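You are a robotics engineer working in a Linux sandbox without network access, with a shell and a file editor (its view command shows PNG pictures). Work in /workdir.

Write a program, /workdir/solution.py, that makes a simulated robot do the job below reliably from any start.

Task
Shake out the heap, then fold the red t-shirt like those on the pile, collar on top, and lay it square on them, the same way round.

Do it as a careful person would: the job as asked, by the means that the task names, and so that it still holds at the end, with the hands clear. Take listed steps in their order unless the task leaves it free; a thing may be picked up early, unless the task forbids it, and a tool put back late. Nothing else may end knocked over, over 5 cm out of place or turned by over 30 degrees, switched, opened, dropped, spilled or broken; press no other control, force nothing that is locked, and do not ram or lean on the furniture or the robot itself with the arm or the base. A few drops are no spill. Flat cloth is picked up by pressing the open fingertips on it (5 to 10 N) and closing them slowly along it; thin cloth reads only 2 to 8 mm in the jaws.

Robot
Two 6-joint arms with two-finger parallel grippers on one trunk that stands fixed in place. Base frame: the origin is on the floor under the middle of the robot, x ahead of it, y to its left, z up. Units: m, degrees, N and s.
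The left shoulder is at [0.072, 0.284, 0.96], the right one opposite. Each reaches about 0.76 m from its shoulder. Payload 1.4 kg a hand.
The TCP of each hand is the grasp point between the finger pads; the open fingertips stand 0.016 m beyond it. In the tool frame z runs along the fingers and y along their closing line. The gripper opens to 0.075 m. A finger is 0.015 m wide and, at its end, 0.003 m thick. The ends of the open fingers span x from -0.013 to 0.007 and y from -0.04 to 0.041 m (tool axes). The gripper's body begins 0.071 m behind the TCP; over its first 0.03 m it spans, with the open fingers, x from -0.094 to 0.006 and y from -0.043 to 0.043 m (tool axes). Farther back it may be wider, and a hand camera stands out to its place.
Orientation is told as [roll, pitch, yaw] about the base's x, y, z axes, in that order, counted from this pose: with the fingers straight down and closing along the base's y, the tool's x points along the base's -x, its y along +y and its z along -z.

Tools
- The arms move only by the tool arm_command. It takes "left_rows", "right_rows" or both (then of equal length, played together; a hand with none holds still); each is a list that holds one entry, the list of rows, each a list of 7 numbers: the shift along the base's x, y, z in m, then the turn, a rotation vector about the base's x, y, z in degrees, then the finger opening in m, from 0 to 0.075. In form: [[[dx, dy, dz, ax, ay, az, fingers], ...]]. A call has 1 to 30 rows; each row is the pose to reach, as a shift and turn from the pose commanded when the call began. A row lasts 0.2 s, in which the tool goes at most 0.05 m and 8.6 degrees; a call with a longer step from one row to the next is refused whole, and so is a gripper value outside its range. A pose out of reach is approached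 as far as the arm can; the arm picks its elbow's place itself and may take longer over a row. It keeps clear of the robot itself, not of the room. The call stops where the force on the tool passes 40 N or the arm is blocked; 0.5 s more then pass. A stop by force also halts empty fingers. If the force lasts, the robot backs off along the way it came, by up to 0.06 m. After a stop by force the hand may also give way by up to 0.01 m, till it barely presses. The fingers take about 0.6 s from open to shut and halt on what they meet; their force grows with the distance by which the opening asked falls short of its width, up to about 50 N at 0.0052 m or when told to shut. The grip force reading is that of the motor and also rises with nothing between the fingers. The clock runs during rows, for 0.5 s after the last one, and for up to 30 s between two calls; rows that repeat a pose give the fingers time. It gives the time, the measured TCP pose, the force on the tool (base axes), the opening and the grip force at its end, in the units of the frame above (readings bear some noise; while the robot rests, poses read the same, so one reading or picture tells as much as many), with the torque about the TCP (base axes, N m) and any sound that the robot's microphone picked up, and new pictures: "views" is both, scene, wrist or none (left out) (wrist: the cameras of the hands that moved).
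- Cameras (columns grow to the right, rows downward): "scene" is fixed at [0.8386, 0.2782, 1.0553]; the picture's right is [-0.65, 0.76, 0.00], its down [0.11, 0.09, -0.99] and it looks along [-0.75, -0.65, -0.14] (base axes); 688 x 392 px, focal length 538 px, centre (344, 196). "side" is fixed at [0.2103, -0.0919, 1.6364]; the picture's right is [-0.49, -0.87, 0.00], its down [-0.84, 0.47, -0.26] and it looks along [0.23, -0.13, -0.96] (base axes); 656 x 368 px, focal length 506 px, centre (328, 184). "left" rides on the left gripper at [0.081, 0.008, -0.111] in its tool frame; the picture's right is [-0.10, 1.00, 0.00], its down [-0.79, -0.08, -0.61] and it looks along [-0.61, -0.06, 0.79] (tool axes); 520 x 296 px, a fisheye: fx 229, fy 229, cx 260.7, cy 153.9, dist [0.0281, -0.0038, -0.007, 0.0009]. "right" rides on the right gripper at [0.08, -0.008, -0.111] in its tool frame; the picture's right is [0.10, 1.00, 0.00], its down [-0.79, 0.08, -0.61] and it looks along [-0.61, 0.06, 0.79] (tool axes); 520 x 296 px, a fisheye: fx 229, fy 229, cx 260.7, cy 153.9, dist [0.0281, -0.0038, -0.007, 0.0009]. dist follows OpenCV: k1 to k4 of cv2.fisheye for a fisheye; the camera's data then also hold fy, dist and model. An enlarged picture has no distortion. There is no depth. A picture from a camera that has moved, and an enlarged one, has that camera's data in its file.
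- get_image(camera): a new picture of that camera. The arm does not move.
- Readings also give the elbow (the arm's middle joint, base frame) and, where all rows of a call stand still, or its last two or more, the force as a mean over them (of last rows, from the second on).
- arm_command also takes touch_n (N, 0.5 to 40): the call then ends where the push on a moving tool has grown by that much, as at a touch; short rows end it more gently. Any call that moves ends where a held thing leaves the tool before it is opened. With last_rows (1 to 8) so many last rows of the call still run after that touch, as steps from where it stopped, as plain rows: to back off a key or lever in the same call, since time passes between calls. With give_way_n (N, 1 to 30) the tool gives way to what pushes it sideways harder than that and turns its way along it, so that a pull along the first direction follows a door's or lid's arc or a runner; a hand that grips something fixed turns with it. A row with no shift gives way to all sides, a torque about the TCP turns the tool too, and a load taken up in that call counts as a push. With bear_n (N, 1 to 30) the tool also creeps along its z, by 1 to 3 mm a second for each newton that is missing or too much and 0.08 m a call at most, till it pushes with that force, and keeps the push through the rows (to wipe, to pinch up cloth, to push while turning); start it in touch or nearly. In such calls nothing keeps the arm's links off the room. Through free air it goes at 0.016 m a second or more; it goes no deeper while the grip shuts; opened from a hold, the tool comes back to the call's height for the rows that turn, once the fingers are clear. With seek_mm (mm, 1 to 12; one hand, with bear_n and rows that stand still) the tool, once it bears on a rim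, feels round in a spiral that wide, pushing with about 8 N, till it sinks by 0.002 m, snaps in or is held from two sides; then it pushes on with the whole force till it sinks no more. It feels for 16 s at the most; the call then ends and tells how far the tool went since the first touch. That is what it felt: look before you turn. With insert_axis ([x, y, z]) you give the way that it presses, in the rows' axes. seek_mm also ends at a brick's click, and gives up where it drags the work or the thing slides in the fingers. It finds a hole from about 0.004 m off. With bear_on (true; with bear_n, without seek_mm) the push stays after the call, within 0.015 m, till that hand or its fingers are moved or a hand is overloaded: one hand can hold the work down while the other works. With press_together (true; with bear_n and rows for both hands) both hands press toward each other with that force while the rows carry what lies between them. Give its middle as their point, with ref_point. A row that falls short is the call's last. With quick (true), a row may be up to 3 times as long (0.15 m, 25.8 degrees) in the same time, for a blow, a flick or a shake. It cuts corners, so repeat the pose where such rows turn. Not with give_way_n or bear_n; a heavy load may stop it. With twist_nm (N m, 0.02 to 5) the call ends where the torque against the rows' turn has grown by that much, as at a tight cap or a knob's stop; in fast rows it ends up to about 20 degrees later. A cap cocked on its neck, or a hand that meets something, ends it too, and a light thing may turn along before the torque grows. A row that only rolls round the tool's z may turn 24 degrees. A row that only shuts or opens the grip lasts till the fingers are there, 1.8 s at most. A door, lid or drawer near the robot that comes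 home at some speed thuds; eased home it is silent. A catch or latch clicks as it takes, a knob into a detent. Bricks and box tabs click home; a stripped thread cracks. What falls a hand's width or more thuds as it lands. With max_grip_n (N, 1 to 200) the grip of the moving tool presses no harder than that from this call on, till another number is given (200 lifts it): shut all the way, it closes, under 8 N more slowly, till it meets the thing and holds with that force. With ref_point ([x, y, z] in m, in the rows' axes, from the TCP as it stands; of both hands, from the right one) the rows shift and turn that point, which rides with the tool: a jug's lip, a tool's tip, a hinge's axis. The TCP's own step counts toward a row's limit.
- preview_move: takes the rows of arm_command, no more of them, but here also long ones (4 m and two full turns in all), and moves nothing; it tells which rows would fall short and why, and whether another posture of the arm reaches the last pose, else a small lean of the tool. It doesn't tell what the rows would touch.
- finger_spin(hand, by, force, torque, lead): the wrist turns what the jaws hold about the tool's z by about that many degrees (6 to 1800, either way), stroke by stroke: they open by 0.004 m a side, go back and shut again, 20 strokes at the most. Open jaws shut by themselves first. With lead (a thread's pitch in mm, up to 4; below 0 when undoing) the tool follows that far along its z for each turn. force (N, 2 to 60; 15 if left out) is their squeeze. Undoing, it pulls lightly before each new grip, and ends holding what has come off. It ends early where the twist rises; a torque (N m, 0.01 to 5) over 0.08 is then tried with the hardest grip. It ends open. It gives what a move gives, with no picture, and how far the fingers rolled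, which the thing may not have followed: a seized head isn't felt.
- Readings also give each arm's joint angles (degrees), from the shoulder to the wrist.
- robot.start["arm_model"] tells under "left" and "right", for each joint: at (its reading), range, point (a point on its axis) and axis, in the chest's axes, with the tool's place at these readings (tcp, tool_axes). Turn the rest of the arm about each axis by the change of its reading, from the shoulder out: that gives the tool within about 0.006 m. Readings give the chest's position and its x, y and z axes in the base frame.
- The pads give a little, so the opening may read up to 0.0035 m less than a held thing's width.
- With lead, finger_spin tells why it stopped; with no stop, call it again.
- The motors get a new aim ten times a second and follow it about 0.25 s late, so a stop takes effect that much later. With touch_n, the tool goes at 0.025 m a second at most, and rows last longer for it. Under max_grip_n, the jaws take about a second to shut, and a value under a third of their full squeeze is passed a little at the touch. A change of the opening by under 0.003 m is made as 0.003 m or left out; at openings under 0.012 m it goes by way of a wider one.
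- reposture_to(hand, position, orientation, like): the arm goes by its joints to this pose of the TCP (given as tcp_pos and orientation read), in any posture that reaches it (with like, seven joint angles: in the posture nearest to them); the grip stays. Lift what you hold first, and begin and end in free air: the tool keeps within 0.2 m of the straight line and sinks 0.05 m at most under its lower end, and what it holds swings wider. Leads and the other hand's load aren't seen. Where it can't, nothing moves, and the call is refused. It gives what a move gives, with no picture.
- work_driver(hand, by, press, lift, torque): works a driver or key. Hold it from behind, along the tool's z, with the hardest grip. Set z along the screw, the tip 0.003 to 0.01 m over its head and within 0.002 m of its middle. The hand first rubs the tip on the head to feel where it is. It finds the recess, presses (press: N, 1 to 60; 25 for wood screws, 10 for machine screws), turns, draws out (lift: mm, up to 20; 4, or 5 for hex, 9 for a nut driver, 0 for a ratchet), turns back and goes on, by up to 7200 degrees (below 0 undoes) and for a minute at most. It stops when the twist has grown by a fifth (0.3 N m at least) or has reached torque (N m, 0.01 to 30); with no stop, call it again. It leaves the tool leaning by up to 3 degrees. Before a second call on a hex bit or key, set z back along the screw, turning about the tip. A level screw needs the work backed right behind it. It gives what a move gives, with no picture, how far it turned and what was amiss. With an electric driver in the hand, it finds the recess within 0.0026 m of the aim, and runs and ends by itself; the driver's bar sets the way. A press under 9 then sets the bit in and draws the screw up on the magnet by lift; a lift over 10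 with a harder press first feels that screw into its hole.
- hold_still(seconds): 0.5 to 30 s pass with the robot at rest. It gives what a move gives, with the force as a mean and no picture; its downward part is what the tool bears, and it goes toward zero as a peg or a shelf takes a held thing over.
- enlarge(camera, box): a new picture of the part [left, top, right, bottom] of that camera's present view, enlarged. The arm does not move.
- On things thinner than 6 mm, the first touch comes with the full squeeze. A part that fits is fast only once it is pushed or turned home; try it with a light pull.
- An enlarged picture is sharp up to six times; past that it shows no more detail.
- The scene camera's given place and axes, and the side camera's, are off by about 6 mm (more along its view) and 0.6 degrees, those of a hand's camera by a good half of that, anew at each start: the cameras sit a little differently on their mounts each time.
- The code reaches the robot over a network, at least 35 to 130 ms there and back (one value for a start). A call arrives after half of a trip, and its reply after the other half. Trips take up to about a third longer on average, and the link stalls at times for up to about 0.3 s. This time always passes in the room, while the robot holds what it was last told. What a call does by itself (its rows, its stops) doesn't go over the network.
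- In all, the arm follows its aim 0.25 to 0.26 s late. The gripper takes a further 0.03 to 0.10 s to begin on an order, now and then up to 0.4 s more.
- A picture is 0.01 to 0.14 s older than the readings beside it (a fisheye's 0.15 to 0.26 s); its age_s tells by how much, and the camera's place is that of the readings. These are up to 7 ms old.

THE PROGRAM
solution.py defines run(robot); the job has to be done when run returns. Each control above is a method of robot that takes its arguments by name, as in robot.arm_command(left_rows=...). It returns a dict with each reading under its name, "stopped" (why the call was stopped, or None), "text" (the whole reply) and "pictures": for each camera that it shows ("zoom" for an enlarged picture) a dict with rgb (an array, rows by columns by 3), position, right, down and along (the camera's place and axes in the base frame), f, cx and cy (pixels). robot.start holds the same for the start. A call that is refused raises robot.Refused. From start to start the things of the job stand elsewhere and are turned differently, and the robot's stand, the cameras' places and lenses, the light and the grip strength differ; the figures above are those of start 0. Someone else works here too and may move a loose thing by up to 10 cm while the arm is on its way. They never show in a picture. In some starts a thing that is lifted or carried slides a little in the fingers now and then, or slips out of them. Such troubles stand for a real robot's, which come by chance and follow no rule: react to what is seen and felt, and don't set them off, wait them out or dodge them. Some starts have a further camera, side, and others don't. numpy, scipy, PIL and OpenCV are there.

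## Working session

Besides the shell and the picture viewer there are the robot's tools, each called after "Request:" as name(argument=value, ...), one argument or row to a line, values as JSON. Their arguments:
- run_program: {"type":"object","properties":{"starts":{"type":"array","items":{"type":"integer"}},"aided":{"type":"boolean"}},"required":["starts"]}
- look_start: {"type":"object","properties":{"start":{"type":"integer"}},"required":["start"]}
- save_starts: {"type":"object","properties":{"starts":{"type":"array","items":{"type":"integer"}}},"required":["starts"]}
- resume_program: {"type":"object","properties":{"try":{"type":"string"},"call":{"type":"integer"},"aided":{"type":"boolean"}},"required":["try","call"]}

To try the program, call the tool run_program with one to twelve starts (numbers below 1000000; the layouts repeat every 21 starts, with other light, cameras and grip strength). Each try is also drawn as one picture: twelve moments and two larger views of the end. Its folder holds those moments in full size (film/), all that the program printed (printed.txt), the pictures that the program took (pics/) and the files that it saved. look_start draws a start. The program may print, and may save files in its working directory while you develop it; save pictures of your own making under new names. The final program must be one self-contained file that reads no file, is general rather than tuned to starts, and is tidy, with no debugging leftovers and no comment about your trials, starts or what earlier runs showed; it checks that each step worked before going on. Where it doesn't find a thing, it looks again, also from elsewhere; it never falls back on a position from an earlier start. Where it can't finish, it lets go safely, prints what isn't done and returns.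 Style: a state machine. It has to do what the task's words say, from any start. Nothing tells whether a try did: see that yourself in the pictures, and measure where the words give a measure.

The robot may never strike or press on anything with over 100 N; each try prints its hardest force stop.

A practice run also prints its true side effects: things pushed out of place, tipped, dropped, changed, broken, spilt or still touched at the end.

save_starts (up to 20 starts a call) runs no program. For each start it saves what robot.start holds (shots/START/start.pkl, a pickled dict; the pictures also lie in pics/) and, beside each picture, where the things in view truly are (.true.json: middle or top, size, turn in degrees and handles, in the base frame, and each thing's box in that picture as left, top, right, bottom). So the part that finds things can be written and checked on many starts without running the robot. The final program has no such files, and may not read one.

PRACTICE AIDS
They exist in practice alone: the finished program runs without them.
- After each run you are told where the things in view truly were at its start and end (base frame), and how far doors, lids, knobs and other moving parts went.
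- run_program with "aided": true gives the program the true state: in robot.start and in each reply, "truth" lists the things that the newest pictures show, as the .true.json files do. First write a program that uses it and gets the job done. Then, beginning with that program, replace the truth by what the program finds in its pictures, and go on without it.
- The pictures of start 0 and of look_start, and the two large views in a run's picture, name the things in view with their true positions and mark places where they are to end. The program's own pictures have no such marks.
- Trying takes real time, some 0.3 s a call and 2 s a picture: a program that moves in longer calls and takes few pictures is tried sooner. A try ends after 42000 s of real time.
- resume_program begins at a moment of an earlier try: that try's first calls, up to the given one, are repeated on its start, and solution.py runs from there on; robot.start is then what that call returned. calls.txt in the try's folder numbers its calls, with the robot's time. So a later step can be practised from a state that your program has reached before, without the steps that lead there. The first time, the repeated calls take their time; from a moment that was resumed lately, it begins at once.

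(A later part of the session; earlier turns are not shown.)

```bash
cd /workdir; cat src/p6_moves.py src/p8_job.py
```

```text
# ---------------------------------------------------------- handling cloth

ASIDE = {h: forward(h, [-10, 0, 55, 82, 90, 0]) for h in HANDS}
PINCH_Z = TABLE_Z + 0.002


def other(hand):
    return HANDS[1 - HANDS.index(hand)]


def viewpoint(point):
    """The right hand's pose for looking down on this point, past the fingers."""
    outward = np.asarray(point) - BASE['right'][:2]
    past = np.interp(np.linalg.norm(outward), [0.235, 0.32, 0.55], [0, 20, 20])
    return forward('right', [min(heading(outward) + past, 62), 9, 33, 77, 105, -108])


def fingertips_at(hand, point, yaw=0., free=20., lean=0., room=4.):
    """A pose with the fingertips at the point, closing across `yaw` give or take `free`, and fairly upright."""
    options = [(abs(t - lean) + 30 * (d / max(free, 1)) ** 2, yaw + d, t)
               for d in np.arange(-free, free + 1, 5.) for t in range(-30, 47, 2)]
    for _, y, t in sorted(options):
        R = tool(y, t)
        p = np.asarray(point, float) - FINGERTIP * R[:, 2]
        if trunk_gap(p, R) > 0 and slack(hand, p, R) > room and slack(hand, p + 0.05 * UP, R) > 1:
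            return p, R
    raise Trouble(f'the {hand} hand cannot reach {np.round(point, 2)}')


def nearest_to(hand, point, yaw, free, lean=0.):
    """The same, but a point that is too far away is drawn in towards the shoulder."""
    inward = unit(at_height(BASE[hand] - point, 0))
    for distance in np.arange(0.004, 0.15, 0.008):
        try:
            fingertips_at(hand, point + (distance - 0.008) * inward, yaw, free, lean, room=2)
            return fingertips_at(hand, point + max(distance - 0.004, 0) * inward, yaw, free, lean, room=5)
        except Trouble:
            continue
    raise Trouble(f'the {hand} hand cannot reach {np.round(point, 2)}')


def crosswise(hand, point, axis, tilt=0.):
    """A pose with the fingertips at the point that closes along `axis`.

    The fingers point towards the other hand, to keep the wrists apart, and forward by about `tilt`.
    """
    options = [(abs(t - tilt) + 0.7 * abs(inward - 35), t, inward) for t in range(-30, 91, 3) for inward in range(0, 66, 5)]
    for _, t, inward in sorted(options):
        R = rz(axis) @ ry(-t) @ tool(-90 * SIDE[hand], inward)
        p = np.asarray(point, float) - FINGERTIP * R[:, 2]
        if slack(hand, p, R) > 4:
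            return p, R
    raise Trouble(f'the {hand} hand cannot reach {np.round(point, 2)}')


def raised(poses, height):
    return {h: (p + height * UP, R) for h, (p, R) in poses.items()}


def shifted(poses, offsets):
    return {h: (p + at_height(offsets[h], 0), R) for h, (p, R) in poses.items()}


def aim(path, cloth, poses, opening):
    """Hover over the poses for a pinch; returns how far each hand sees the cloth off its pose."""
    reply = path.fingers(opening, list(poses)).to(raised(poses, 0.05), by_joints=True).wait(2).run(views='wrist')
    return {h: np.maximum(cloth.offset(reply, h, p + FINGERTIP * R[:, 2]), [-trunk_gap(p, R), -np.inf]) for h, (p, R) in poses.items()}


def pinch(path, poses, opening=0.035, lift=0.015):
    """Press the open fingertips on the cloth, close them along it and raise it a little.

    The arm is soft, the more so the farther it reaches: how far it stays above its command tells how hard it presses.
    """
    arms, hands = path.arms, list(poses)

    def by_reach(hand, values):
        return np.interp(np.linalg.norm((poses[hand][0] - BASE[hand])[:2]), [0.3, 0.5, 0.62], values)

    path.fingers(opening, hands).to(raised(poses, 0.05), by_joints=True).to(raised(poses, 0.012), step=0.02)
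    path.to({h: (p - by_reach(h, [0.006, 0.011, 0.016]) * UP, R) for h, (p, R) in poses.items()}, rows=3).by(-0.0005 * UP, hands)
    try:
        path.run()
        missing = {h: by_reach(h, [0.008, 0.017, 0.026]) + arms.deeper[h] - arms.lag(h)[2] for h in hands}
        path.each_by({h: -np.clip(missing[h], -0.006, 0.014) * UP for h in hands})
        path.by(0.002 * UP, hands, opening=0.014, rows=3).by(0.001 * UP, hands, opening=0.).by(0.003 * UP, hands, rows=3)
        path.to(raised(poses, lift), step=0.02).run()
    except Trouble as trouble:
        for h in hands:
            arms.deeper[h] -= 0.003 * (h in str(trouble) and 'force' in str(trouble))
        raise
    for h in hands:
        if not arms.holds(h):
            arms.deeper[h] = min(arms.deeper[h] + 0.0015, 0.004)
            raise Trouble(f'the {h} hand caught no cloth')


def let_go(path, hands=HANDS, opening=0.03):
    return path.by(0.001 * UP, hands, opening=opening).by(0.002 * UP, hands, rows=2)


def draw_back(path, hands=HANDS):
    return path.each_by({h: 0.02 * UP - 0.05 * path.at[h][1][:, 2] for h in hands}, step=0.03)


class Spread:
    """The shirt, held by two pinches. Each hand keeps its turn against the line between them, so that nothing twists."""

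    def __init__(self, arms, poses):
        left, right = (poses[h][0] for h in HANDS)
        self.arms, self.half_span, self.taken_at = arms, max(np.linalg.norm(left - right) / 2, 0.125), (left + right) / 2
        self.rolls = {h: wrap(heading(poses[h][1][:, 1]) - heading(left - right)) for h in HANDS}

    def at(self, x, z, lean, y=0.):
        return {h: leaning(h, [x, y + SIDE[h] * self.half_span, z], 0, lean, np.clip(self.rolls[h], -100, 100)) for h in HANDS}

    def lift(self):
        self.arms.path().to(self.at(0.43, 1.04, 45, self.taken_at[1] / 2)).to(self.at(0.45, 1.27, 75)).run()

    def stretch(self, most):
        """Part the hands until the cloth holds them back."""
        while self.half_span < most:
            self.half_span = min(self.half_span + 0.02, most)
            self.arms.path().to(self.at(0.45, 1.27, 75)).run()
            held_back = (self.arms.lag('right') - self.arms.lag('left'))[1] / 2
            if held_back > 0.009:
                self.half_span -= held_back
                break

    def shake(self):
        path = self.arms.path()
        for x, z in 3 * [(0.53, 1.21), (0.42, 1.3)]:
            path.to(self.at(x, z, 75), step=0.1495, turn=25).wait(1)
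        path.to(self.at(0.45, 1.27, 75)).run(quick=True)

    def put_down(self, path):
        draw_back(let_go(path)).run()

    def lay_away(self, hem_x):
        """Let the lower edge down on the table and lay the rest out beyond it."""
        y, far_x = max(self.half_span - 0.235, 0), max(hem_x + 0.3, 0.66)
        near_x = max(far_x - 0.39, 0.3)
        path = self.arms.path().to(self.at(near_x, 1.17, 60, y)).wait(2).to(self.at(near_x, 1.09, 50, y))
        self.put_down(path.to(self.at(far_x, TABLE_Z + 0.04, 40, y), step=0.04))

    def fling(self, hem_x):
        """Swing the hanging shirt out over the table, draw it down flat towards the robot and let go."""
        path = self.arms.path()
        path.to(self.at(0.33, 1.22, 70)).run()
        for x, z, lean in ((0.42, 1.22, 70), (0.55, 1.21, 78), (0.66, 1.17, 82), (0.67, 1.15, 82), (0.67, 1.04, 74),
                           (0.63, 0.91, 54), (0.57, 0.83, 36)):
            path.to(self.at(x, z, lean), step=0.149, turn=25)
        path.run(quick=True)
        self.draw_to(hem_x)

    def draw_to(self, hem_x):
        self.put_down(self.arms.path().to(self.at(hem_x + 0.015, TABLE_Z + 0.028, 4), step=0.035))

    def lay_crossed(self, near, far):
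        """Lay the shirt down to the right, with the left hand's pinch at the far point and the right hand's at the near one."""
        def pose(hand, point, turn, lean):
            yaw = heading(point - BASE[hand]) * 0.75
            return leaning(hand, point, yaw, lean, np.clip(self.rolls[hand] + turn - yaw, -90, 90))

        def at(y, z, turn, lean):
            line = max((far[0] - near[0]) / 2, 0.11) * towards(90 + turn)
            return {h: pose(h, at_height([far[0], y] - abs(line) * [1, 0] + SIDE[h] * line, z), turn, lean) for h in HANDS}

        hem_x = max(near[0], 0.38)
        path = self.arms.path().to(self.at(0.45, 1.04, 45)).to(self.at(hem_x, 1.15, 55, -0.15)).wait(1)
        path.to(self.at(hem_x, 0.98, 40, -0.15)).to(at(-0.15, 0.86, -65, 32)).to(at(far[1] - 0.04, TABLE_Z + 0.03, -70, 28), step=0.035)
        draw_back(let_go(path, ['left']), ['left']).to({'left': ASIDE['left']}, by_joints=True)
        path.to({'right': pose('right', at_height(near, TABLE_Z + 0.026), -70, 20)}, step=0.035)
        draw_back(let_go(path, ['right']), ['right']).run()


def fold_side(arms, cloth, shirt, hand):
    """Turn the side next to this hand over: it takes the sleeve and the other hand the corner of the hem.

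    The other hand goes first, and leans over with the cloth, which also makes room for this one.
    """
    side, helper = SIDE[hand], other(hand)
    holds = {hand: cloth.sleeve_hold(shirt, side), helper: cloth.hem_corner(shirt, side) + [0.022, -0.012]}
    taken_up = {hand: np.interp(holds[hand][1], [0.185, 0.215], [0.026, 0.006]), helper: 0.042}
    offsets = {h: np.zeros(2) for h in HANDS}
    upright = fingertips_at(helper, at_height(shirt.world(holds[helper] * [1, side]), PINCH_Z), shirt.angle, 20, room=8)[1]

    def at(h, angle, above=0., beyond=0.):
        (u, v), c, s = holds[h], np.cos(np.radians(angle)), np.sin(np.radians(angle))
        radius = v - FOLD_LINE - taken_up[h] / 2
        point = at_height(shirt.world([u, side * (v - radius * (1 - c) - beyond)]) + offsets[h], PINCH_Z + above + 0.7 * radius * s)
        if h == hand:
            return {h: nearest_to(h, point, shirt.angle - side * min(angle / 6, 15), 15)}
        R = from_rotvec(side * np.interp(angle, [0, 60, 180], [0, 42, 50]) * at_height(towards(shirt.angle), 0)) @ upright
        return {h: (point - FINGERTIP * R[:, 2], R)}

    def both(*where):
        return {**at(hand, *where), **at(helper, *where)}

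    waiting = {hand: leaning(hand, [0.5, side * 0.36, 0.92], 0, 15)}
    path = arms.path().fingers(0.035).to({**waiting, **at(helper, 0, 0.12)}, by_joints=True)
    offsets.update(aim(path, cloth, at(helper, 0), 0.035))
    pinch(path, at(helper, 0), lift=0.012)
    path.to(at(helper, 60, 0.01))
    offsets.update(aim(path, cloth, at(hand, 0), 0.035))
    pinch(path, at(hand, 0), lift=0.012)
    for angle in (55, 90, 130, 165):
        path.to(both(angle, 0.01), step=0.035)
    let_go(path.to(both(180, 0.014, -0.003)), opening=0.025).to(both(180, 0.024, 0.013))
    path.to({**raised(at(hand, 180, 0.024, 0.013), 0.06), **at(helper, 180, 0.06, 0.08)}, step=0.03)
    path.to({**waiting, **at(helper, 180, 0.12, 0.15)}, by_joints=True).run()


def across(frame, u, z, half, tilt=0.):
    """Poses for both hands on the two sides of a strip, closing along it."""
    return {h: crosswise(h, at_height(frame.world([u, SIDE[h] * half]), z), frame.angle, tilt) for h in HANDS}


def fold_hem_to_collar(arms, cloth, strip, half, table_edge):
    """Draw the strip nearer by its hem, then turn the hem over to the collar."""
    half, start = max(half - 0.016, 0.07), max(0.012, table_edge + 0.025 - strip.origin[0])
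    end = 0.365 - start
    path = arms.path().fingers(0.035).to(across(strip, start, PINCH_Z + 0.08, half + 0.04), by_joints=True)
    offsets = aim(path, cloth, across(strip, start, PINCH_Z, half), 0.035)

    def at(u, z, tilt=0.):
        return shifted(across(strip, u, z, half, tilt), offsets)

    pinch(path, at(start, PINCH_Z))
    strip = strip.moved([min(0.225 - strip.origin[0], 0), 0])
    path.to(at(start, 0.765), step=0.03)
    for share, z, tilt in ((0.08, 0.83, 0), (0.25, 0.89, -10), (0.5, 0.915, -20), (0.78, 0.87, -30), (0.93, 0.81, -30), (1, 0.78, -30)):
        path.to(at(start + share * (end - start), z, tilt), step=0.04)
    let_go(path).to(at(end + 0.025, 0.795, -30)).by(0.06 * UP)
    path.each_by({h: np.array([-0.08, SIDE[h] * 0.08, 0.03]) for h in HANDS}).run()


def swing_round(arms, parcel, near_x):
    """Pinch the left end of the fold and lead it round, so that the folded shirt trails half round on the table."""
    def at(point, turn, z):
        azimuth = heading(point - BASE['right'][:2])
        for lean in range(0, 50, 2):
            R = tool(azimuth, lean, parcel.angle - 60 + turn - azimuth)
            p = at_height(point, z) - FINGERTIP * R[:, 2]
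            if slack('right', p, R) > 4:
                break
        return {'right': (p, R)}

    hold, radius, first_turn = parcel.world(parcel.half * [-1, 1] + [0.018, -0.02]), 0.16, 30
    path = arms.path('right')
    pinch(path, at(hold, 0, PINCH_Z + 0.006), opening=0.05, lift=0.012)
    nearest = np.array([near_x, 0.085])
    path.to(at(nearest, first_turn, TABLE_Z + 0.02), step=0.025)
    pivot = nearest - radius * towards(parcel.angle + 140 + first_turn)
    for turn in np.linspace(first_turn, 180 - parcel.angle, 11)[1:]:
        path.to(at(pivot + radius * towards(parcel.angle + 140 + turn), turn, TABLE_Z + 0.02), step=0.025)
    draw_back(let_go(path.wait(1), ['right']), ['right']).run()


LAY = dict(opening=0.05, inset=0.016, tilt=30, comb=False)


def lay_on_pile(arms, cloth, parcel, z, pile):
    """Lift the folded shirt, which lies at height z, by its fold and lay it on the pile, the collar first and facing up."""
    def at(frame, u, height, tilt, wider=0.006):
        return shifted(across(frame, u, height, np.clip(parcel.half[1] - 0.012, 0.07, 0.08) + wider, tilt), offsets)

    inward, length = 1 if abs(parcel.angle) < 90 else -1, 2 * parcel.half[0] + 0.009
    fold = parcel.moved([-parcel.half[0], 0], wrap(parcel.angle, 180) - parcel.angle)
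    offsets, inset = {h: np.zeros(2) for h in HANDS}, LAY['inset'] * inward
    path = arms.path().fingers(LAY['opening']).to(at(fold, inset, z + 0.09, 15 * inward, 0.036), by_joints=True)
    offsets = aim(path, cloth, at(fold, inset, z + 0.008, 15 * inward, 0.), LAY['opening'])
    pinch(path, at(fold, inset, z + 0.008, 15 * inward, 0.), opening=LAY['opening'], lift=0.02)
    for u, height in ((0.04, 0.13), (0.1, 0.23), (0.08, 0.28)):
        path.to(at(fold, u * inward, z + height, 10), step=0.04)
    collar = pile.moved([length / 2 + 0.012, 0])
    path.to(at(collar, 0.04, PILE_TOP + length + 0.02, 10), step=0.04).wait(1)
    path.to(at(collar, 0.035, PILE_TOP + length - 0.01, 10), step=0.02).wait(2)
    for angle in (20, 40, 60, 78, 90):
        c, s = abs(np.cos(np.radians(angle))), np.sin(np.radians(angle))
        path.to(at(collar, 0.035 - (length + 0.02) * s ** 1.35, PILE_TOP + 0.018 + (length - 0.028) * c ** 1.35,
                   10 + angle / 90 * (LAY['tilt'] - 10)), step=0.03)
    let_go(path.wait(2), opening=0.035)
    if LAY['comb']:
        path.to(at(collar, -length - 0.025, PILE_TOP + 0.028, LAY['tilt']), step=0.015)
    path.to(at(collar, -length - (0.03 if LAY['comb'] else 0.015), PILE_TOP + 0.05, LAY['tilt']), step=0.02).by(0.06 * UP)
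    path.by([0, 0.12, 0.04], ['left']).run()


# ----------------------------------------------------------------- the job

MIDDLE, RIGHT, FAR_RIGHT = np.array([(0.48, 0.), (0.5, -0.33), (0.52, -0.72)])
WORK_AREA = Box(0.55, 0., 0, [0.35, 0.24])
CLEAR_NECKLINE, FAINT_NECKLINE = 7.5, 0.
MOST_VISITS = {'inspect_shirt': 14, 'fetch_pile': 12, 'return_pile': 14}
< truncated lines 298-354 >
... 0.125 * (len(carrying) - 1)
                    path.to({h: leaning(h, [x, y + SIDE[h] * half_span, z], 0, lean) for h in carrying})
                low = [h for h in HANDS if path.at[h][0][2] < TABLE_Z + 0.2]
                draw_back(let_go(path), low).by(0.04 * UP, low).run(max_grip_n=200)
                return arms.get_in_step()
            except Trouble as trouble:
                print(f'freeing the hands: {trouble}')

    # ---- looking

    @property
    def hem_x(self):
        """How far from the robot to lay the hem."""
        return np.clip(self.eyes.corner[0] + 0.015, 0.295, 0.39)

    def look(self, point):
        goals = {'right': viewpoint(point)}
        if np.linalg.norm(self.arms.aim['left'][0] - ASIDE['left'][0]) > 0.05:
            goals['left'] = ASIDE['left']
        path = self.arms.path(*goals).to(goals, by_joints=True, opening=0.).wait(2)
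        return self.eyes.survey(path.run(views='wrist'), 'right')

    def find(self, name, finder, point):
        """Look for a thing where it should be, then all along the table; returns it and the view."""
        for place in (point, point + [0, 0.12], point - [0, 0.12], MIDDLE, RIGHT, FAR_RIGHT):
            view = self.look(place)
            thing = finder(self.eyes, view)
            if thing:
                return thing, view
        raise Trouble(f'the {name} is not to be seen')

    def find_shirt(self):
        cloth = self.find('shirt', find_cloth, self.shirt_at)[0]
        if cloth.top.in_sight(cloth.outline).mean() < 0.95 and np.linalg.norm(cloth.middle - self.shirt_at) > 0.04:
            cloth = self.find('shirt', find_cloth, cloth.middle)[0]
        self.shirt_at = cloth.middle
        return cloth

    # ---- making room

    def find_table(self):
        arms, eyes = self.arms, self.eyes
        if not eyes.calibrate(arms.reply):
            swing = 12 * self.visits['find_table']
            goals = {'left': forward('left', [swing - 30, 2, 44, 81, 60, 112]), 'right': viewpoint(MIDDLE - [0, swing / 500])}
            if not eyes.calibrate(arms.path().to(goals, by_joints=True, opening=0.).wait(2).run(views='wrist')):
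                raise Trouble("the table's corner is not to be seen")
        near, left = eyes.corner
        goals = {'left': leaning('left', [near + 0.07, left - 0.08, 0.83], 0, -16), 'right': viewpoint(MIDDLE)}
        eyes.calibrate(arms.path().to(goals, by_joints=True, opening=0.).wait(2).run(views='wrist'))
        return self.park_tray

    def park_tray(self):
        """Slide the tray out of the only place that both hands reach."""
        self.tray = self.find('tray', find_tray, self.tray.origin if self.tray else MIDDLE)[0].lengthwise(45)
        if WORK_AREA.gap(self.tray.place, self.tray.half) > 0:
            return self.inspect_shirt
        self.tray_home = self.tray_home or self.tray
        self.tray = slide_tray(self.arms, self.tray, Frame(min(self.eyes.corner[0] + 0.54, 0.79), -0.39, 0))
        return self.park_tray

    # ---- spreading the shirt out

    def inspect_shirt(self):
        """Judge how the shirt lies, and take the step that brings it nearer to lying flat on its face.

        Hanging by its hem lets the shoulders fall out, and hanging by its sleeves lets the hem fall out.
        """
        cloth = self.find_shirt()
        if self.laid == 'crossed':
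            return self.shake_by_ends(cloth, [cloth.tip(*end) for end in zip((100, 55), self.crossed_sleeves)])
        corners, likeness = cloth.hem()
        if self.laid == 'upright' and likeness > 0.6:
            left, right = corners
            self.shirt, half = cloth.body(Frame(*(left + right) / 2, heading(left - right) - 90), HALF_WIDTH)
            flaw = cloth.flaw(self.shirt, half)
            if not flaw and self.face_up(cloth):
                return self.cross_sleeves(cloth)
            if not flaw and self.hem_shakes < 2 and self.shirt.local(cloth.neck(self.shirt).origin)[0] < LENGTH - 0.023:
                flaw = 'the collar is tucked under'
            if not flaw and self.shirt.origin[0] > self.hem_x + 0.05:
                self.take_hem(cloth, corners).draw_to(self.hem_x)
                self.laid = 'upright'
                return self.inspect_shirt
            if not flaw and abs(self.shirt.angle) < 9 and abs(self.shirt.origin[1]) < 0.04:
                return self.fold_left
            if self.hem_shakes < 2:
                return self.shake_by_hem(cloth, corners)
        if self.laid and self.sleeve_shakes < 3:
            self.sleeve_shakes += 1
            return self.shake_by_ends(cloth, cloth.sleeve_tips() if self.laid == 'upright' else cloth.sleeve_tips_askew())
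        self.sleeve_shakes = 0
        return self.shake_by_ends(cloth)

    def face_up(self, cloth):
        """Whether the front of the collar shows; after two turns, the face that shows it better counts as the front."""
        self.necklines.append(neckline(self.eyes, cloth.view, cloth.neck(self.shirt), CLOTH_Z))
        return self.necklines[-1] > (CLEAR_NECKLINE if len(self.necklines) < 3 else max(CLEAR_NECKLINE, np.mean(self.necklines)))

    def grips(self, cloth, tips, inset, yaws, free):
        points = [np.maximum(cloth.inside(tip, inset), [self.eyes.corner[0] + 0.012, -np.inf]) for tip in tips]
        return {h: fingertips_at(h, at_height(point, PINCH_Z), yaw, free) for h, point, yaw in zip(HANDS, points, yaws)}

    def take(self, cloth, poses, opening):
        path = self.arms.path().fingers(opening)
        path.to({h: (p + [0, SIDE[h] * 0.04, 0.12], R) for h, (p, R) in poses.items()}, by_joints=True)
        poses = shifted(poses, aim(path, cloth, poses, opening))
        pinch(path, poses, opening, lift=0.03)
        self.shirt_at, self.laid = MIDDLE, None
        return Spread(self.arms, poses)

    def take_hem(self, cloth, corners):
        return self.take(cloth, self.grips(cloth, corners, 0.014, (0, 0), 25), 0.04)

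    def shake_by_ends(self, cloth, *wished):
        """Take the shirt by the wished pair of tips, or else by tips that lie far apart, and shake it out."""
        inset, opening = (0.014, 0.035) if self.laid else (0.008, 0.03)
        pairs = cloth.far_ends()
        for tips in (*wished, *pairs[:max(3, len(pairs) // 10)]):
            try:
                poses = self.grips(cloth, tips, inset, [heading(tip - BASE[h][:2]) for h, tip in zip(HANDS, tips)], 30)
            except Trouble:
                continue
            if min(arms_gap(poses), arms_gap(raised(poses, 0.05))) < self.arms.least_gap:
                continue
            held = self.take(cloth, poses, opening)
            held.lift()
            held.stretch(0.28)
            held.shake()
            held.stretch(0.28)
            held.lay_away(self.hem_x)
            self.hem_shakes, self.laid = 0, 'askew' if held.half_span > 0.255 else 'upright'
            return self.inspect_shirt
        return self.draw_to_middle(cloth)

    def draw_to_middle(self, cloth, height=0.):
        """With one hand, lay the shirt where both reach it."""
        hand = 'left' if self.shirt_at[1] > 0 else 'right'
        tip = cloth.tip(heading(np.array([self.hem_x, 0]) - self.shirt_at))
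        point = at_height(cloth.inside(tip, 0.012 + height / 2), PINCH_Z + height)
        path = self.arms.path().to({other(hand): ASIDE[other(hand)]}, by_joints=True)
        pinch(path, {hand: fingertips_at(hand, point, heading(point - BASE[hand]), 60)}, lift=0.03)
        path.to({hand: leaning(hand, [self.hem_x + 0.12, -SIDE[hand] * (0.06 + 2 * height), 0.79 + height], SIDE[hand] * -40)}, step=0.035)
        draw_back(let_go(path, [hand]), [hand]).run()
        self.shirt_at, self.laid = MIDDLE, None
        return self.inspect_shirt

    def shake_by_hem(self, cloth, corners):
        held = self.take_hem(cloth, corners)
        self.hem_shakes += 1
        held.lift()
        held.stretch(HALF_WIDTH - 0.01)
        if self.hem_shakes > 1:
            held.shake()
        held.fling(self.hem_x)
        self.laid = 'upright'
        return self.inspect_shirt

    @property
    def crossed_sleeves(self):
        return np.array([(self.hem_x + 0.05, 0.12), (np.clip(self.hem_x + 0.25, 0.58, 0.64), -0.02)])

    def cross_sleeves(self, cloth):
        """Lay the sleeves down crossed: when each hand then takes the other one, the shirt turns over."""
        points = {h: self.shirt.world(cloth.sleeve_hold(self.shirt, SIDE[h]) * [1, SIDE[h]]) for h in HANDS}
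        poses = {h: nearest_to(h, at_height(point, PINCH_Z), self.shirt.angle, 15) for h, point in points.items()}
        self.take(cloth, poses, 0.035).lay_crossed(*self.crossed_sleeves)
        self.laid = 'crossed'
        return self.inspect_shirt

    # ---- folding

    def start_over(self, flaw):
        print(f'starting over: {flaw}')
        self.laid, self.stacked = None, False
        return self.return_pile if self.pile_away else self.inspect_shirt

    def fold_left(self):
        return self.fold('left', self.fold_right)

    def fold_right(self):
        return self.fold('right', self.fold_in_half)

    def fold(self, hand, then):
        cloth, side = self.find_shirt(), SIDE[hand]
        shirt = self.shirt = cloth.follow(self.shirt, side)
        flaw = cloth.flaw_of_side(shirt, side) or hand == 'right' and cloth.flaw_of_fold(shirt, 1)
        if flaw:
            return self.start_over(flaw)
        fold_side(self.arms, cloth, shirt, hand)
        return then

    def fold_in_half(self):
        cloth = self.find_shirt()
        strip, half = cloth.body(self.shirt, FOLD_LINE)
        strip = cloth.headed_for_neck(Frame(*strip.origin, self.shirt.angle))
        flaw = cloth.flaw_of_fold(strip, 1) or cloth.flaw_of_fold(strip, -1)
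        if flaw:
            return self.start_over(flaw)
        fold_hem_to_collar(self.arms, cloth, strip, half, self.eyes.corner[0])
        self.shirt_at = np.array([0.55, strip.origin[1]])
        return self.turn_round

    def find_parcel(self, angle, z=TABLE_Z):
        """The folded shirt, headed for its collar, which lies roughly this way (None if it has come undone), and its cloth."""
        cloth = Cloth(self.eyes, self.find_shirt().view, z + 0.7 * SHIRT_HEIGHT)
        parcel = find_parcel(cloth.top)
        parcel = parcel and parcel.turned_to(angle)
        folded = parcel and (abs(2 * parcel.half - [PARCEL_LENGTH, 2 * FOLD_LINE]) < 0.04).all()
        return parcel if folded else None, cloth

    def turn_round(self):
        """Turn the folded shirt so that, flipped onto the pile, it has its collar where the pile's are."""
        parcel = self.find_parcel(0)[0]
        if not parcel:
            return self.start_over('the folded shirt is not square')
        swing_round(self.arms, parcel, max(0.29, self.eyes.corner[0] - 0.02))
        self.shirt_at = MIDDLE
        return self.check_turn

    def check_turn(self):
        self.parcel = self.find_parcel(180)[0]
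        if not self.parcel or abs(wrap(self.parcel.angle - 180)) > 25:
            return self.start_over('the folded shirt did not turn as a whole')
        return self.fetch_pile

    # ---- stacking

    def slide_pile(self, goal, tolerance, holds_for, move, obstacles):
        """Slide the pile one arc further; returns False once it is at the goal, or can't come nearer."""
        def allowed(places):
            free = [box.gap(places, self.pile.half) > 0.02 for box in obstacles if box]
            return np.all(free + [places[:, 0] > self.eyes.corner[0] + 0.05], axis=0)

        plan = plan_slide(self.pile, goal, np.array(tolerance), holds_for, allowed)
        if plan:
            self.pile_away = True
            move(self.arms, plan[0], self.pile.place, plan[1])
            self.pile = Box(*plan[1], self.pile.half)
        return bool(plan)

    def fetch_pile(self):
        pile, view = self.find('pile', find_pile, self.pile.origin if self.pile else FAR_RIGHT)
        if not self.pile_away:
            pile = pile.lengthwise(0)
            ends = [neckline(self.eyes, view, pile.moved([sign * pile.half[0], 0], 90 - 90 * sign), PILE_TOP) for sign in (1, -1)]
            self.pile = self.pile_home = pile.turned_to(pile.angle + (180 if ends[1] > max(2 * ends[0], CLEAR_NECKLINE) else 0))
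        self.pile = Box(*pile.lengthwise(self.pile.angle).place, self.pile_home.half)
        beside = self.parcel.corners()[:, 1].min() - self.pile.half[1] - 0.045
        goal = np.array([max(0.42, self.eyes.corner[0] + 0.08), min(beside, -0.22), 0])
        if self.slide_pile(goal, (0.02, 0.015, 6), tow_holds, tow, [self.tray, self.parcel]):
            return self.fetch_pile
        if np.linalg.norm(self.pile.origin - goal[:2]) > 0.06:
            raise Trouble('the pile cannot be brought within reach of both hands')
        return self.stack

    def stack(self):
        parcel, cloth = self.find_parcel(self.parcel.angle)
        if not parcel:
            return self.start_over('the folded shirt has come undone')
        lay_on_pile(self.arms, cloth, parcel, TABLE_Z, self.pile)
        self.shirt_at = self.pile.origin
        return self.check_stack

    def check_stack(self):
        parcel, cloth = self.find_parcel(self.pile.angle, PILE_TOP)
        if not parcel or neckline(self.eyes, cloth.view, parcel.moved([parcel.half[0], 0]), cloth.top.z) < FAINT_NECKLINE:
            self.draw_to_middle(cloth, PILE_HEIGHT)
            return self.start_over('the shirt does not lie folded with its collar on top')
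        if abs(self.pile.local(parcel.corners()) - self.pile.local(self.pile.corners())).max() > 0.03 and self.visits['check_stack'] < 3:
            lay_on_pile(self.arms, cloth, parcel, PILE_TOP, self.pile)
            return self.check_stack
        self.stacked = True
        return self.return_pile

    # ---- tidying up

    def return_pile(self):
        pile = self.find('pile', find_stack if self.stacked else find_pile, self.pile.origin)[0]
        self.pile = Box(*pile.turned_to(self.pile.angle).place, self.pile_home.half)
        if self.slide_pile(self.pile_home.place, (0.014, 0.014, 7), push_holds, push, [self.tray]):
            return self.return_pile
        if np.linalg.norm(self.pile.origin - self.pile_home.origin) > 0.045:
            raise Trouble('the pile cannot be pushed to its place')
        self.pile_away = False
        return self.return_tray if self.stacked or self.given_up else self.inspect_shirt

    def return_tray(self):
        home = self.tray_home
        if home:
            self.tray = self.find('tray', find_tray, self.tray.origin)[0].lengthwise(45)
        if not home or np.linalg.norm(self.tray.origin - home.origin) < 0.03 and abs(self.tray.angle - home.angle) < 14:
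            return self.finish
        self.tray = slide_tray(self.arms, self.tray, home)
        return self.return_tray

    def finish(self):
        self.arms.path().to(ASIDE, by_joints=True, opening=0.04).run()


def run(robot):
    Job(robot).run()
```

```bash
cd /workdir; cat src/p1_geom.py src/p2_arms.py
```

```text
"""Shake out a red t-shirt, fold it like those on the pile and lay it on them."""
from collections import Counter

import cv2
import numpy as np
from scipy.ndimage import map_coordinates
from scipy.optimize import least_squares
from scipy.spatial.transform import Rotation

HANDS = ('left', 'right')
TABLE_Z, TABLE_THICKNESS = 0.74, 0.03
UP = np.array([0., 0., 1.])


class Trouble(Exception):
    """A step did not work; the message says how."""


# ---------------------------------------------------------------- geometry

def rx(a):
    c, s = np.cos(np.radians(a)), np.sin(np.radians(a))
    return np.array([[1, 0, 0], [0, c, -s], [0, s, c]])


def ry(a):
    c, s = np.cos(np.radians(a)), np.sin(np.radians(a))
    return np.array([[c, 0, s], [0, 1, 0], [-s, 0, c]])


def rz(a):
    c, s = np.cos(np.radians(a)), np.sin(np.radians(a))
    return np.array([[c, -s, 0], [s, c, 0], [0, 0, 1]])


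def to_rotvec(R):
    return Rotation.from_matrix(R).as_rotvec(degrees=True)


def from_rotvec(v):
    return Rotation.from_rotvec(v, degrees=True).as_matrix()


def heading(v):
    return np.degrees(np.arctan2(v[..., 1], v[..., 0]))


def wrap(a, period=360):
    return (a + period / 2) % period - period / 2


def unit(v):
    return v / np.linalg.norm(v, axis=-1, keepdims=True)


def turned(vectors, angles):
    c, s = np.cos(np.radians(angles)), np.sin(np.radians(angles))
    return np.stack([c * vectors[..., 0] - s * vectors[..., 1], s * vectors[..., 0] + c * vectors[..., 1]], -1)


def towards(angle):
    return turned(np.array([1., 0.]), angle)


def at_height(xy, z):
    xy = np.asarray(xy, float)[..., :2]
    return np.concatenate([xy, np.full(xy.shape[:-1] + (1,), z)], -1)


class Frame:
    """A place and heading on the table: u runs along the heading, v to its left."""

    def __init__(self, x, y, angle):
        self.origin, self.angle = np.array([x, y], float), float(angle)
        self.axes, self.place = rz(angle)[:2, :2], np.array([x, y, angle], float)

    def world(self, uv):
        return self.origin + np.asarray(uv, float) @ self.axes.T

    def local(self, xy):
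        return (np.asarray(xy, float)[..., :2] - self.origin) @ self.axes

    def moved(self, uv, turn=0.):
        return Frame(*self.world(uv), self.angle + turn)


# -------------------------------------------------------------- kinematics

DOWN = np.diag([-1., 1., -1.])
SIDE = {'left': 1., 'right': -1.}
BASE = {'left': np.array([0.06, 0.3, 0.96]), 'right': np.array([0.06, -0.3, 0.96])}
UPPER_ARM, FOREARM, FOREARM_RISE, WRIST_LINK = 0.264, 0.245, 0.06, 0.074
WRIST_TO_TCP = np.array([0.044, 0., 0.1663])
TCP_TO_CAMERA = np.array([0.081, 0., -0.111])
TRUNK_FRONT, TRUNK_TOP = 0.165, 0.93
FINGERTIP = 0.016
JOINT_LOW = np.array([-148., -88., 25., -88., 2., -118.])  # a straighter elbow misreads forces
JOINT_HIGH = np.array([173., 118., 175., 88., 178., 118.])


def tool(yaw=0., lean=0., roll=0.):
    """Fingers down, leaned towards the heading `yaw`, closing across it unless rolled."""
    return rz(yaw) @ ry(-lean) @ rz(roll) @ DOWN


def forward(hand, q):
    s = -SIDE[hand]
    R = rz(s * q[0])
    p = BASE[hand] + R @ [0.02, 0, 0]
    R = R @ ry(q[1])
    p = p + R @ [0, 0, UPPER_ARM]
    R = R @ ry(q[2] - 90)
    p = p + R @ [FOREARM, 0, FOREARM_RISE]
    R = R @ ry(q[3] - 90)
    p = p + R @ [0, 0, -WRIST_LINK]
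    R = R @ rx(-s * (q[4] - 90)) @ rz(-s * q[5]) @ DOWN
    return p + R @ WRIST_TO_TCP, R


def inverse(hand, p, R):
    s = -SIDE[hand]
    w = p - R @ WRIST_TO_TCP - BASE[hand]
    azimuth = heading(w)
    M = rz(-azimuth) @ R @ DOWN
    pitch = np.arctan2(M[0, 2], M[2, 2])
    swing = np.degrees(np.arcsin(np.clip(-M[1, 2], -1, 1)))
    roll = np.degrees(np.arctan2(M[1, 0], M[1, 1]))
    x = np.hypot(w[0], w[1]) - 0.02 + WRIST_LINK * np.sin(pitch)
    z = w[2] + WRIST_LINK * np.cos(pitch)
    fore = np.hypot(FOREARM, FOREARM_RISE)
    c = (x * x + z * z - UPPER_ARM ** 2 - fore ** 2) / (2 * UPPER_ARM * fore)
    if abs(c) > 1:
        return None
    bend = np.arccos(c)
    q2 = np.degrees(np.arctan2(x, z) - np.arctan2(fore * np.sin(bend), UPPER_ARM + fore * c))
    q3 = np.degrees(bend + np.arctan2(FOREARM_RISE, FOREARM))
    return np.array([s * azimuth, q2, q3, np.degrees(pitch) - q2 - q3 + 180, 90 - s * swing, -s * roll])


def misplacement(hand, joints, errors):
    """How the hand is truly turned (a rotation vector) and shifted if its joints are off their readings by these errors."""
    (p, R), (true_p, true_R) = forward(hand, joints), forward(hand, joints + errors)
    return to_rotvec(true_R @ R.T), true_p - p


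def slack(hand, p, R):
    """Degrees left to the nearest joint limit; negative when the pose is out of reach."""
    q = inverse(hand, np.asarray(p, float), R)
    return -99. if q is None else min((q - JOINT_LOW).min(), (JOINT_HIGH - q).min())


def within_reach(hand, p, R, most=0.06):
    """The pose itself or, if it lies just beyond the arm's reach, the nearest one towards the shoulder."""
    inward = unit(BASE[hand] - p + R @ WRIST_TO_TCP)
    for distance in np.arange(0, most, 0.002):
        if inverse(hand, p + (distance - 0.003) * inward, R) is not None and slack(hand, p + distance * inward, R) > 0.5:
            return p + distance * inward, R
    return p, R


def trunk_gap(p, R):
    """How far the hand's camera and wrist stay in front of the trunk."""
    return min((p + R @ TCP_TO_CAMERA)[0] - 0.02, (p - R @ WRIST_TO_TCP)[0] - 0.037) - TRUNK_FRONT


def arms_gap(poses):
    """Roughly the clearance between the two arms in these poses."""
    def points(hand, p, R):
        q = inverse(hand, p, R)
        turn = rz(-SIDE[hand] * q[0])
        shoulder = BASE[hand] + turn @ [0.02, 0, 0]
        elbow, forearm = shoulder + turn @ ry(q[1]) @ [0, 0, UPPER_ARM], turn @ ry(q[1] + q[2] - 90)
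        bend, wrist = elbow + forearm @ [FOREARM, 0, FOREARM_RISE], p - R @ WRIST_TO_TCP
        links = ((shoulder, elbow), (elbow + forearm @ [0.05, 0, FOREARM_RISE], bend), (bend, wrist), (wrist, p),
                 (p - 0.11 * R[:, 2], p + R @ TCP_TO_CAMERA))
        return np.vstack([np.linspace(*link, 9) for link in links])

    left, right = (points(h, *poses[h]) for h in HANDS)
    radii = np.repeat([0.06, 0.047, 0.061, 0.02, 0.012], 9)
    return (np.linalg.norm(left[:, None] - right, axis=-1) - radii - radii[:, None]).min()


def read_pose(reply, hand):
    turn = Rotation.from_euler('xyz', reply[hand + '_orientation'], degrees=True)
    return np.array(reply[hand + '_tcp_pos']), turn.as_matrix() @ DOWN


def leaning(hand, p, yaw=0., lean=0., roll=0.):
    """The pose at p, within reach, whose lean and roll are nearest to the wished ones."""
    p = np.array(p, float)
    rolls = np.linspace(roll, 0, 1 + int(abs(roll) / 8))
    for _, t, r in sorted((abs(t - lean) + abs(r - roll) / 2, t, r) for t in range(-30, 111, 2) for r in rolls):
        R = tool(yaw, t, r)
        if slack(hand, p, R) > 4 and (p[2] > TRUNK_TOP or trunk_gap(p, R) > 0):
            return p, R
    raise Trouble(f'the {hand} hand cannot reach {np.round(p, 2)}')


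# ------------------------------------------------------------------ motion

class Arms:
    """Keeps the commanded poses and sends rows to the robot."""

    def __init__(self, robot, joint_errors):
        self.robot, self.reply, self.joint_errors = robot, robot.start, joint_errors
        self.aim = {h: read_pose(self.reply, h) for h in HANDS}
        self.opening = {h: self.width(h) if self.width(h) > 0.015 else 0. for h in HANDS}
        self.in_step, self.deeper, self.least_gap = True, {h: 0. for h in HANDS}, -0.005

    def width(self, hand):
        return min(self.reply[hand + '_gripper_width'], 0.075)

    def holds(self, hand):
        return self.opening[hand] == 0 and self.width(hand) > 0.0008

    def lag(self, hand):
        """How far the hand has stayed off its commanded place."""
        return read_pose(self.reply, hand)[0] - self.aim[hand][0]

    def command_for(self, hand, p, R):
        """The pose to command for the hand to come to this one in spite of its joints' errors."""
        p, R = within_reach(hand, np.array(p, float), R, 0.15)
        joints = inverse(hand, p, R)
        if joints is not None:
            error = misplacement(hand, joints, self.joint_errors[hand])[1] * [1, 1, 0.5]
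            p = p - np.minimum(error, [max(trunk_gap(p, R), 0), np.inf, np.inf])
        return p, R

    def path(self, *hands):
        return Path(self, hands or HANDS)

    def play(self, rows, views=None, **options):
        count = len(next(iter(rows.values())))
        for first in range(0, count, 30):
            part = {h: r[first:first + 30] for h, r in rows.items()}
            arguments = {h + '_rows': [[[*map(float, p - self.aim[h][0]), *map(float, to_rotvec(R @ self.aim[h][1].T)),
                                         float(opening)] for p, R, opening in r]] for h, r in part.items()}
            if views and first + 30 >= count:
                arguments['views'] = views
            try:
                self.reply = self.robot.arm_command(**arguments, **options)
            except self.robot.Refused as refusal:
                raise Trouble(f'a move was refused: {refusal}')
            short = next((line for line in self.reply['text'].splitlines() if 'out of reach' in line), None)
            cut = self.reply['stopped'] or short
            for h, r in part.items():
                self.aim[h] = read_pose(self.reply, h) if cut else r[-1][:2]
                self.opening[h] = r[-1][2] if not cut else self.width(h) if self.width(h) > 0.015 else 0.
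            if cut:
                self.in_step &= not short
                self.least_gap += 0.025 * ('other arm' in cut)
                raise Trouble(cut)
        return self.reply

    def get_in_step(self):
        """After a move fell short, the commanded poses are known only roughly: set them anew."""
        if not self.in_step:
            for hand, (p, R) in self.aim.items():
                angles = Rotation.from_matrix(R @ DOWN).as_euler('xyz', degrees=True)
                try:
                    self.reply = self.robot.reposture_to(hand=hand, position=p.tolist(), orientation=angles.tolist(),
                                                         like=self.reply[hand + '_joint angles'])
                except self.robot.Refused:
                    self.aim[hand] = read_pose(self.reply, hand)
            self.in_step = True


class Path:
    """Rows for one or both hands, put together stretch by stretch."""

    def __init__(self, arms, hands):
        self.arms, self.rows = arms, {h: [] for h in hands}
        self.at, self.opening = dict(arms.aim), dict(arms.opening)

    @staticmethod
    def _between(hand, start, goal, count, by_joints):
        """Poses along the straight line or, if so wished or that leaves the reach, along the joints' way."""
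        steps = np.arange(1, count + 1) / count
        turn = to_rotvec(goal[1] @ start[1].T)
        line = [within_reach(hand, start[0] + (goal[0] - start[0]) * s, from_rotvec(turn * s) @ start[1]) for s in steps]
        a, b = inverse(hand, *start), inverse(hand, *goal)
        if a is None or b is None or not by_joints and all(slack(hand, *pose) > 0.4 for pose in line):
            return line
        return [forward(hand, a + (b - a) * s) for s in steps]

    def _move(self, goals, step=0.047, turn=8.3, rows=1, by_joints=False, opening=None):
        """Move the given hands together, in as few rows as the step and turn per row allow."""
        goals = {h: within_reach(h, *goal, 0.15) for h, goal in goals.items()}
        while True:
            poses = {h: self._between(h, self.at[h], g, rows, by_joints) for h, g in goals.items()}
            need = max([max(np.linalg.norm(b[0] - a[0]) / step, np.linalg.norm(to_rotvec(b[1] @ a[1].T)) / turn)
                        for h in poses for a, b in zip([self.at[h]] + poses[h], poses[h])], default=0)
            if need <= 1 or rows > 90:
                break
            rows = max(rows + 1, int(rows * need))
        for h in self.rows:
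            begin = self.opening[h]
            if h in goals:
                self.at[h] = goals[h]
                self.opening[h] = begin if opening is None else opening
            widths = np.linspace(begin, self.opening[h], rows + 1)[1:]
            self.rows[h] += [(*pose, w) for pose, w in zip(poses.get(h, [self.at[h]] * rows), widths)]
        return self

    def to(self, goals, **how):
        return self._move({h: self.arms.command_for(h, *goal) for h, goal in goals.items()}, **how)

    def each_by(self, shifts, **how):
        return self._move({h: (self.at[h][0] + shift, self.at[h][1]) for h, shift in shifts.items()}, **how)

    def by(self, shift, hands=None, **how):
        return self.each_by({h: shift for h in hands or self.rows}, **how)

    def wait(self, rows=1):
        return self._move({}, rows=rows)

    def fingers(self, opening, hands=None):
        """Set the opening for the rows that follow."""
        self.opening.update({h: opening for h in hands or self.rows})
        return self

    def run(self, **options):
        rows, self.rows = self.rows, {h: [] for h in self.rows}
        reply = self.arms.play(rows, **options)
        self.at, self.opening = dict(self.arms.aim), dict(self.arms.opening)
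        return reply
```

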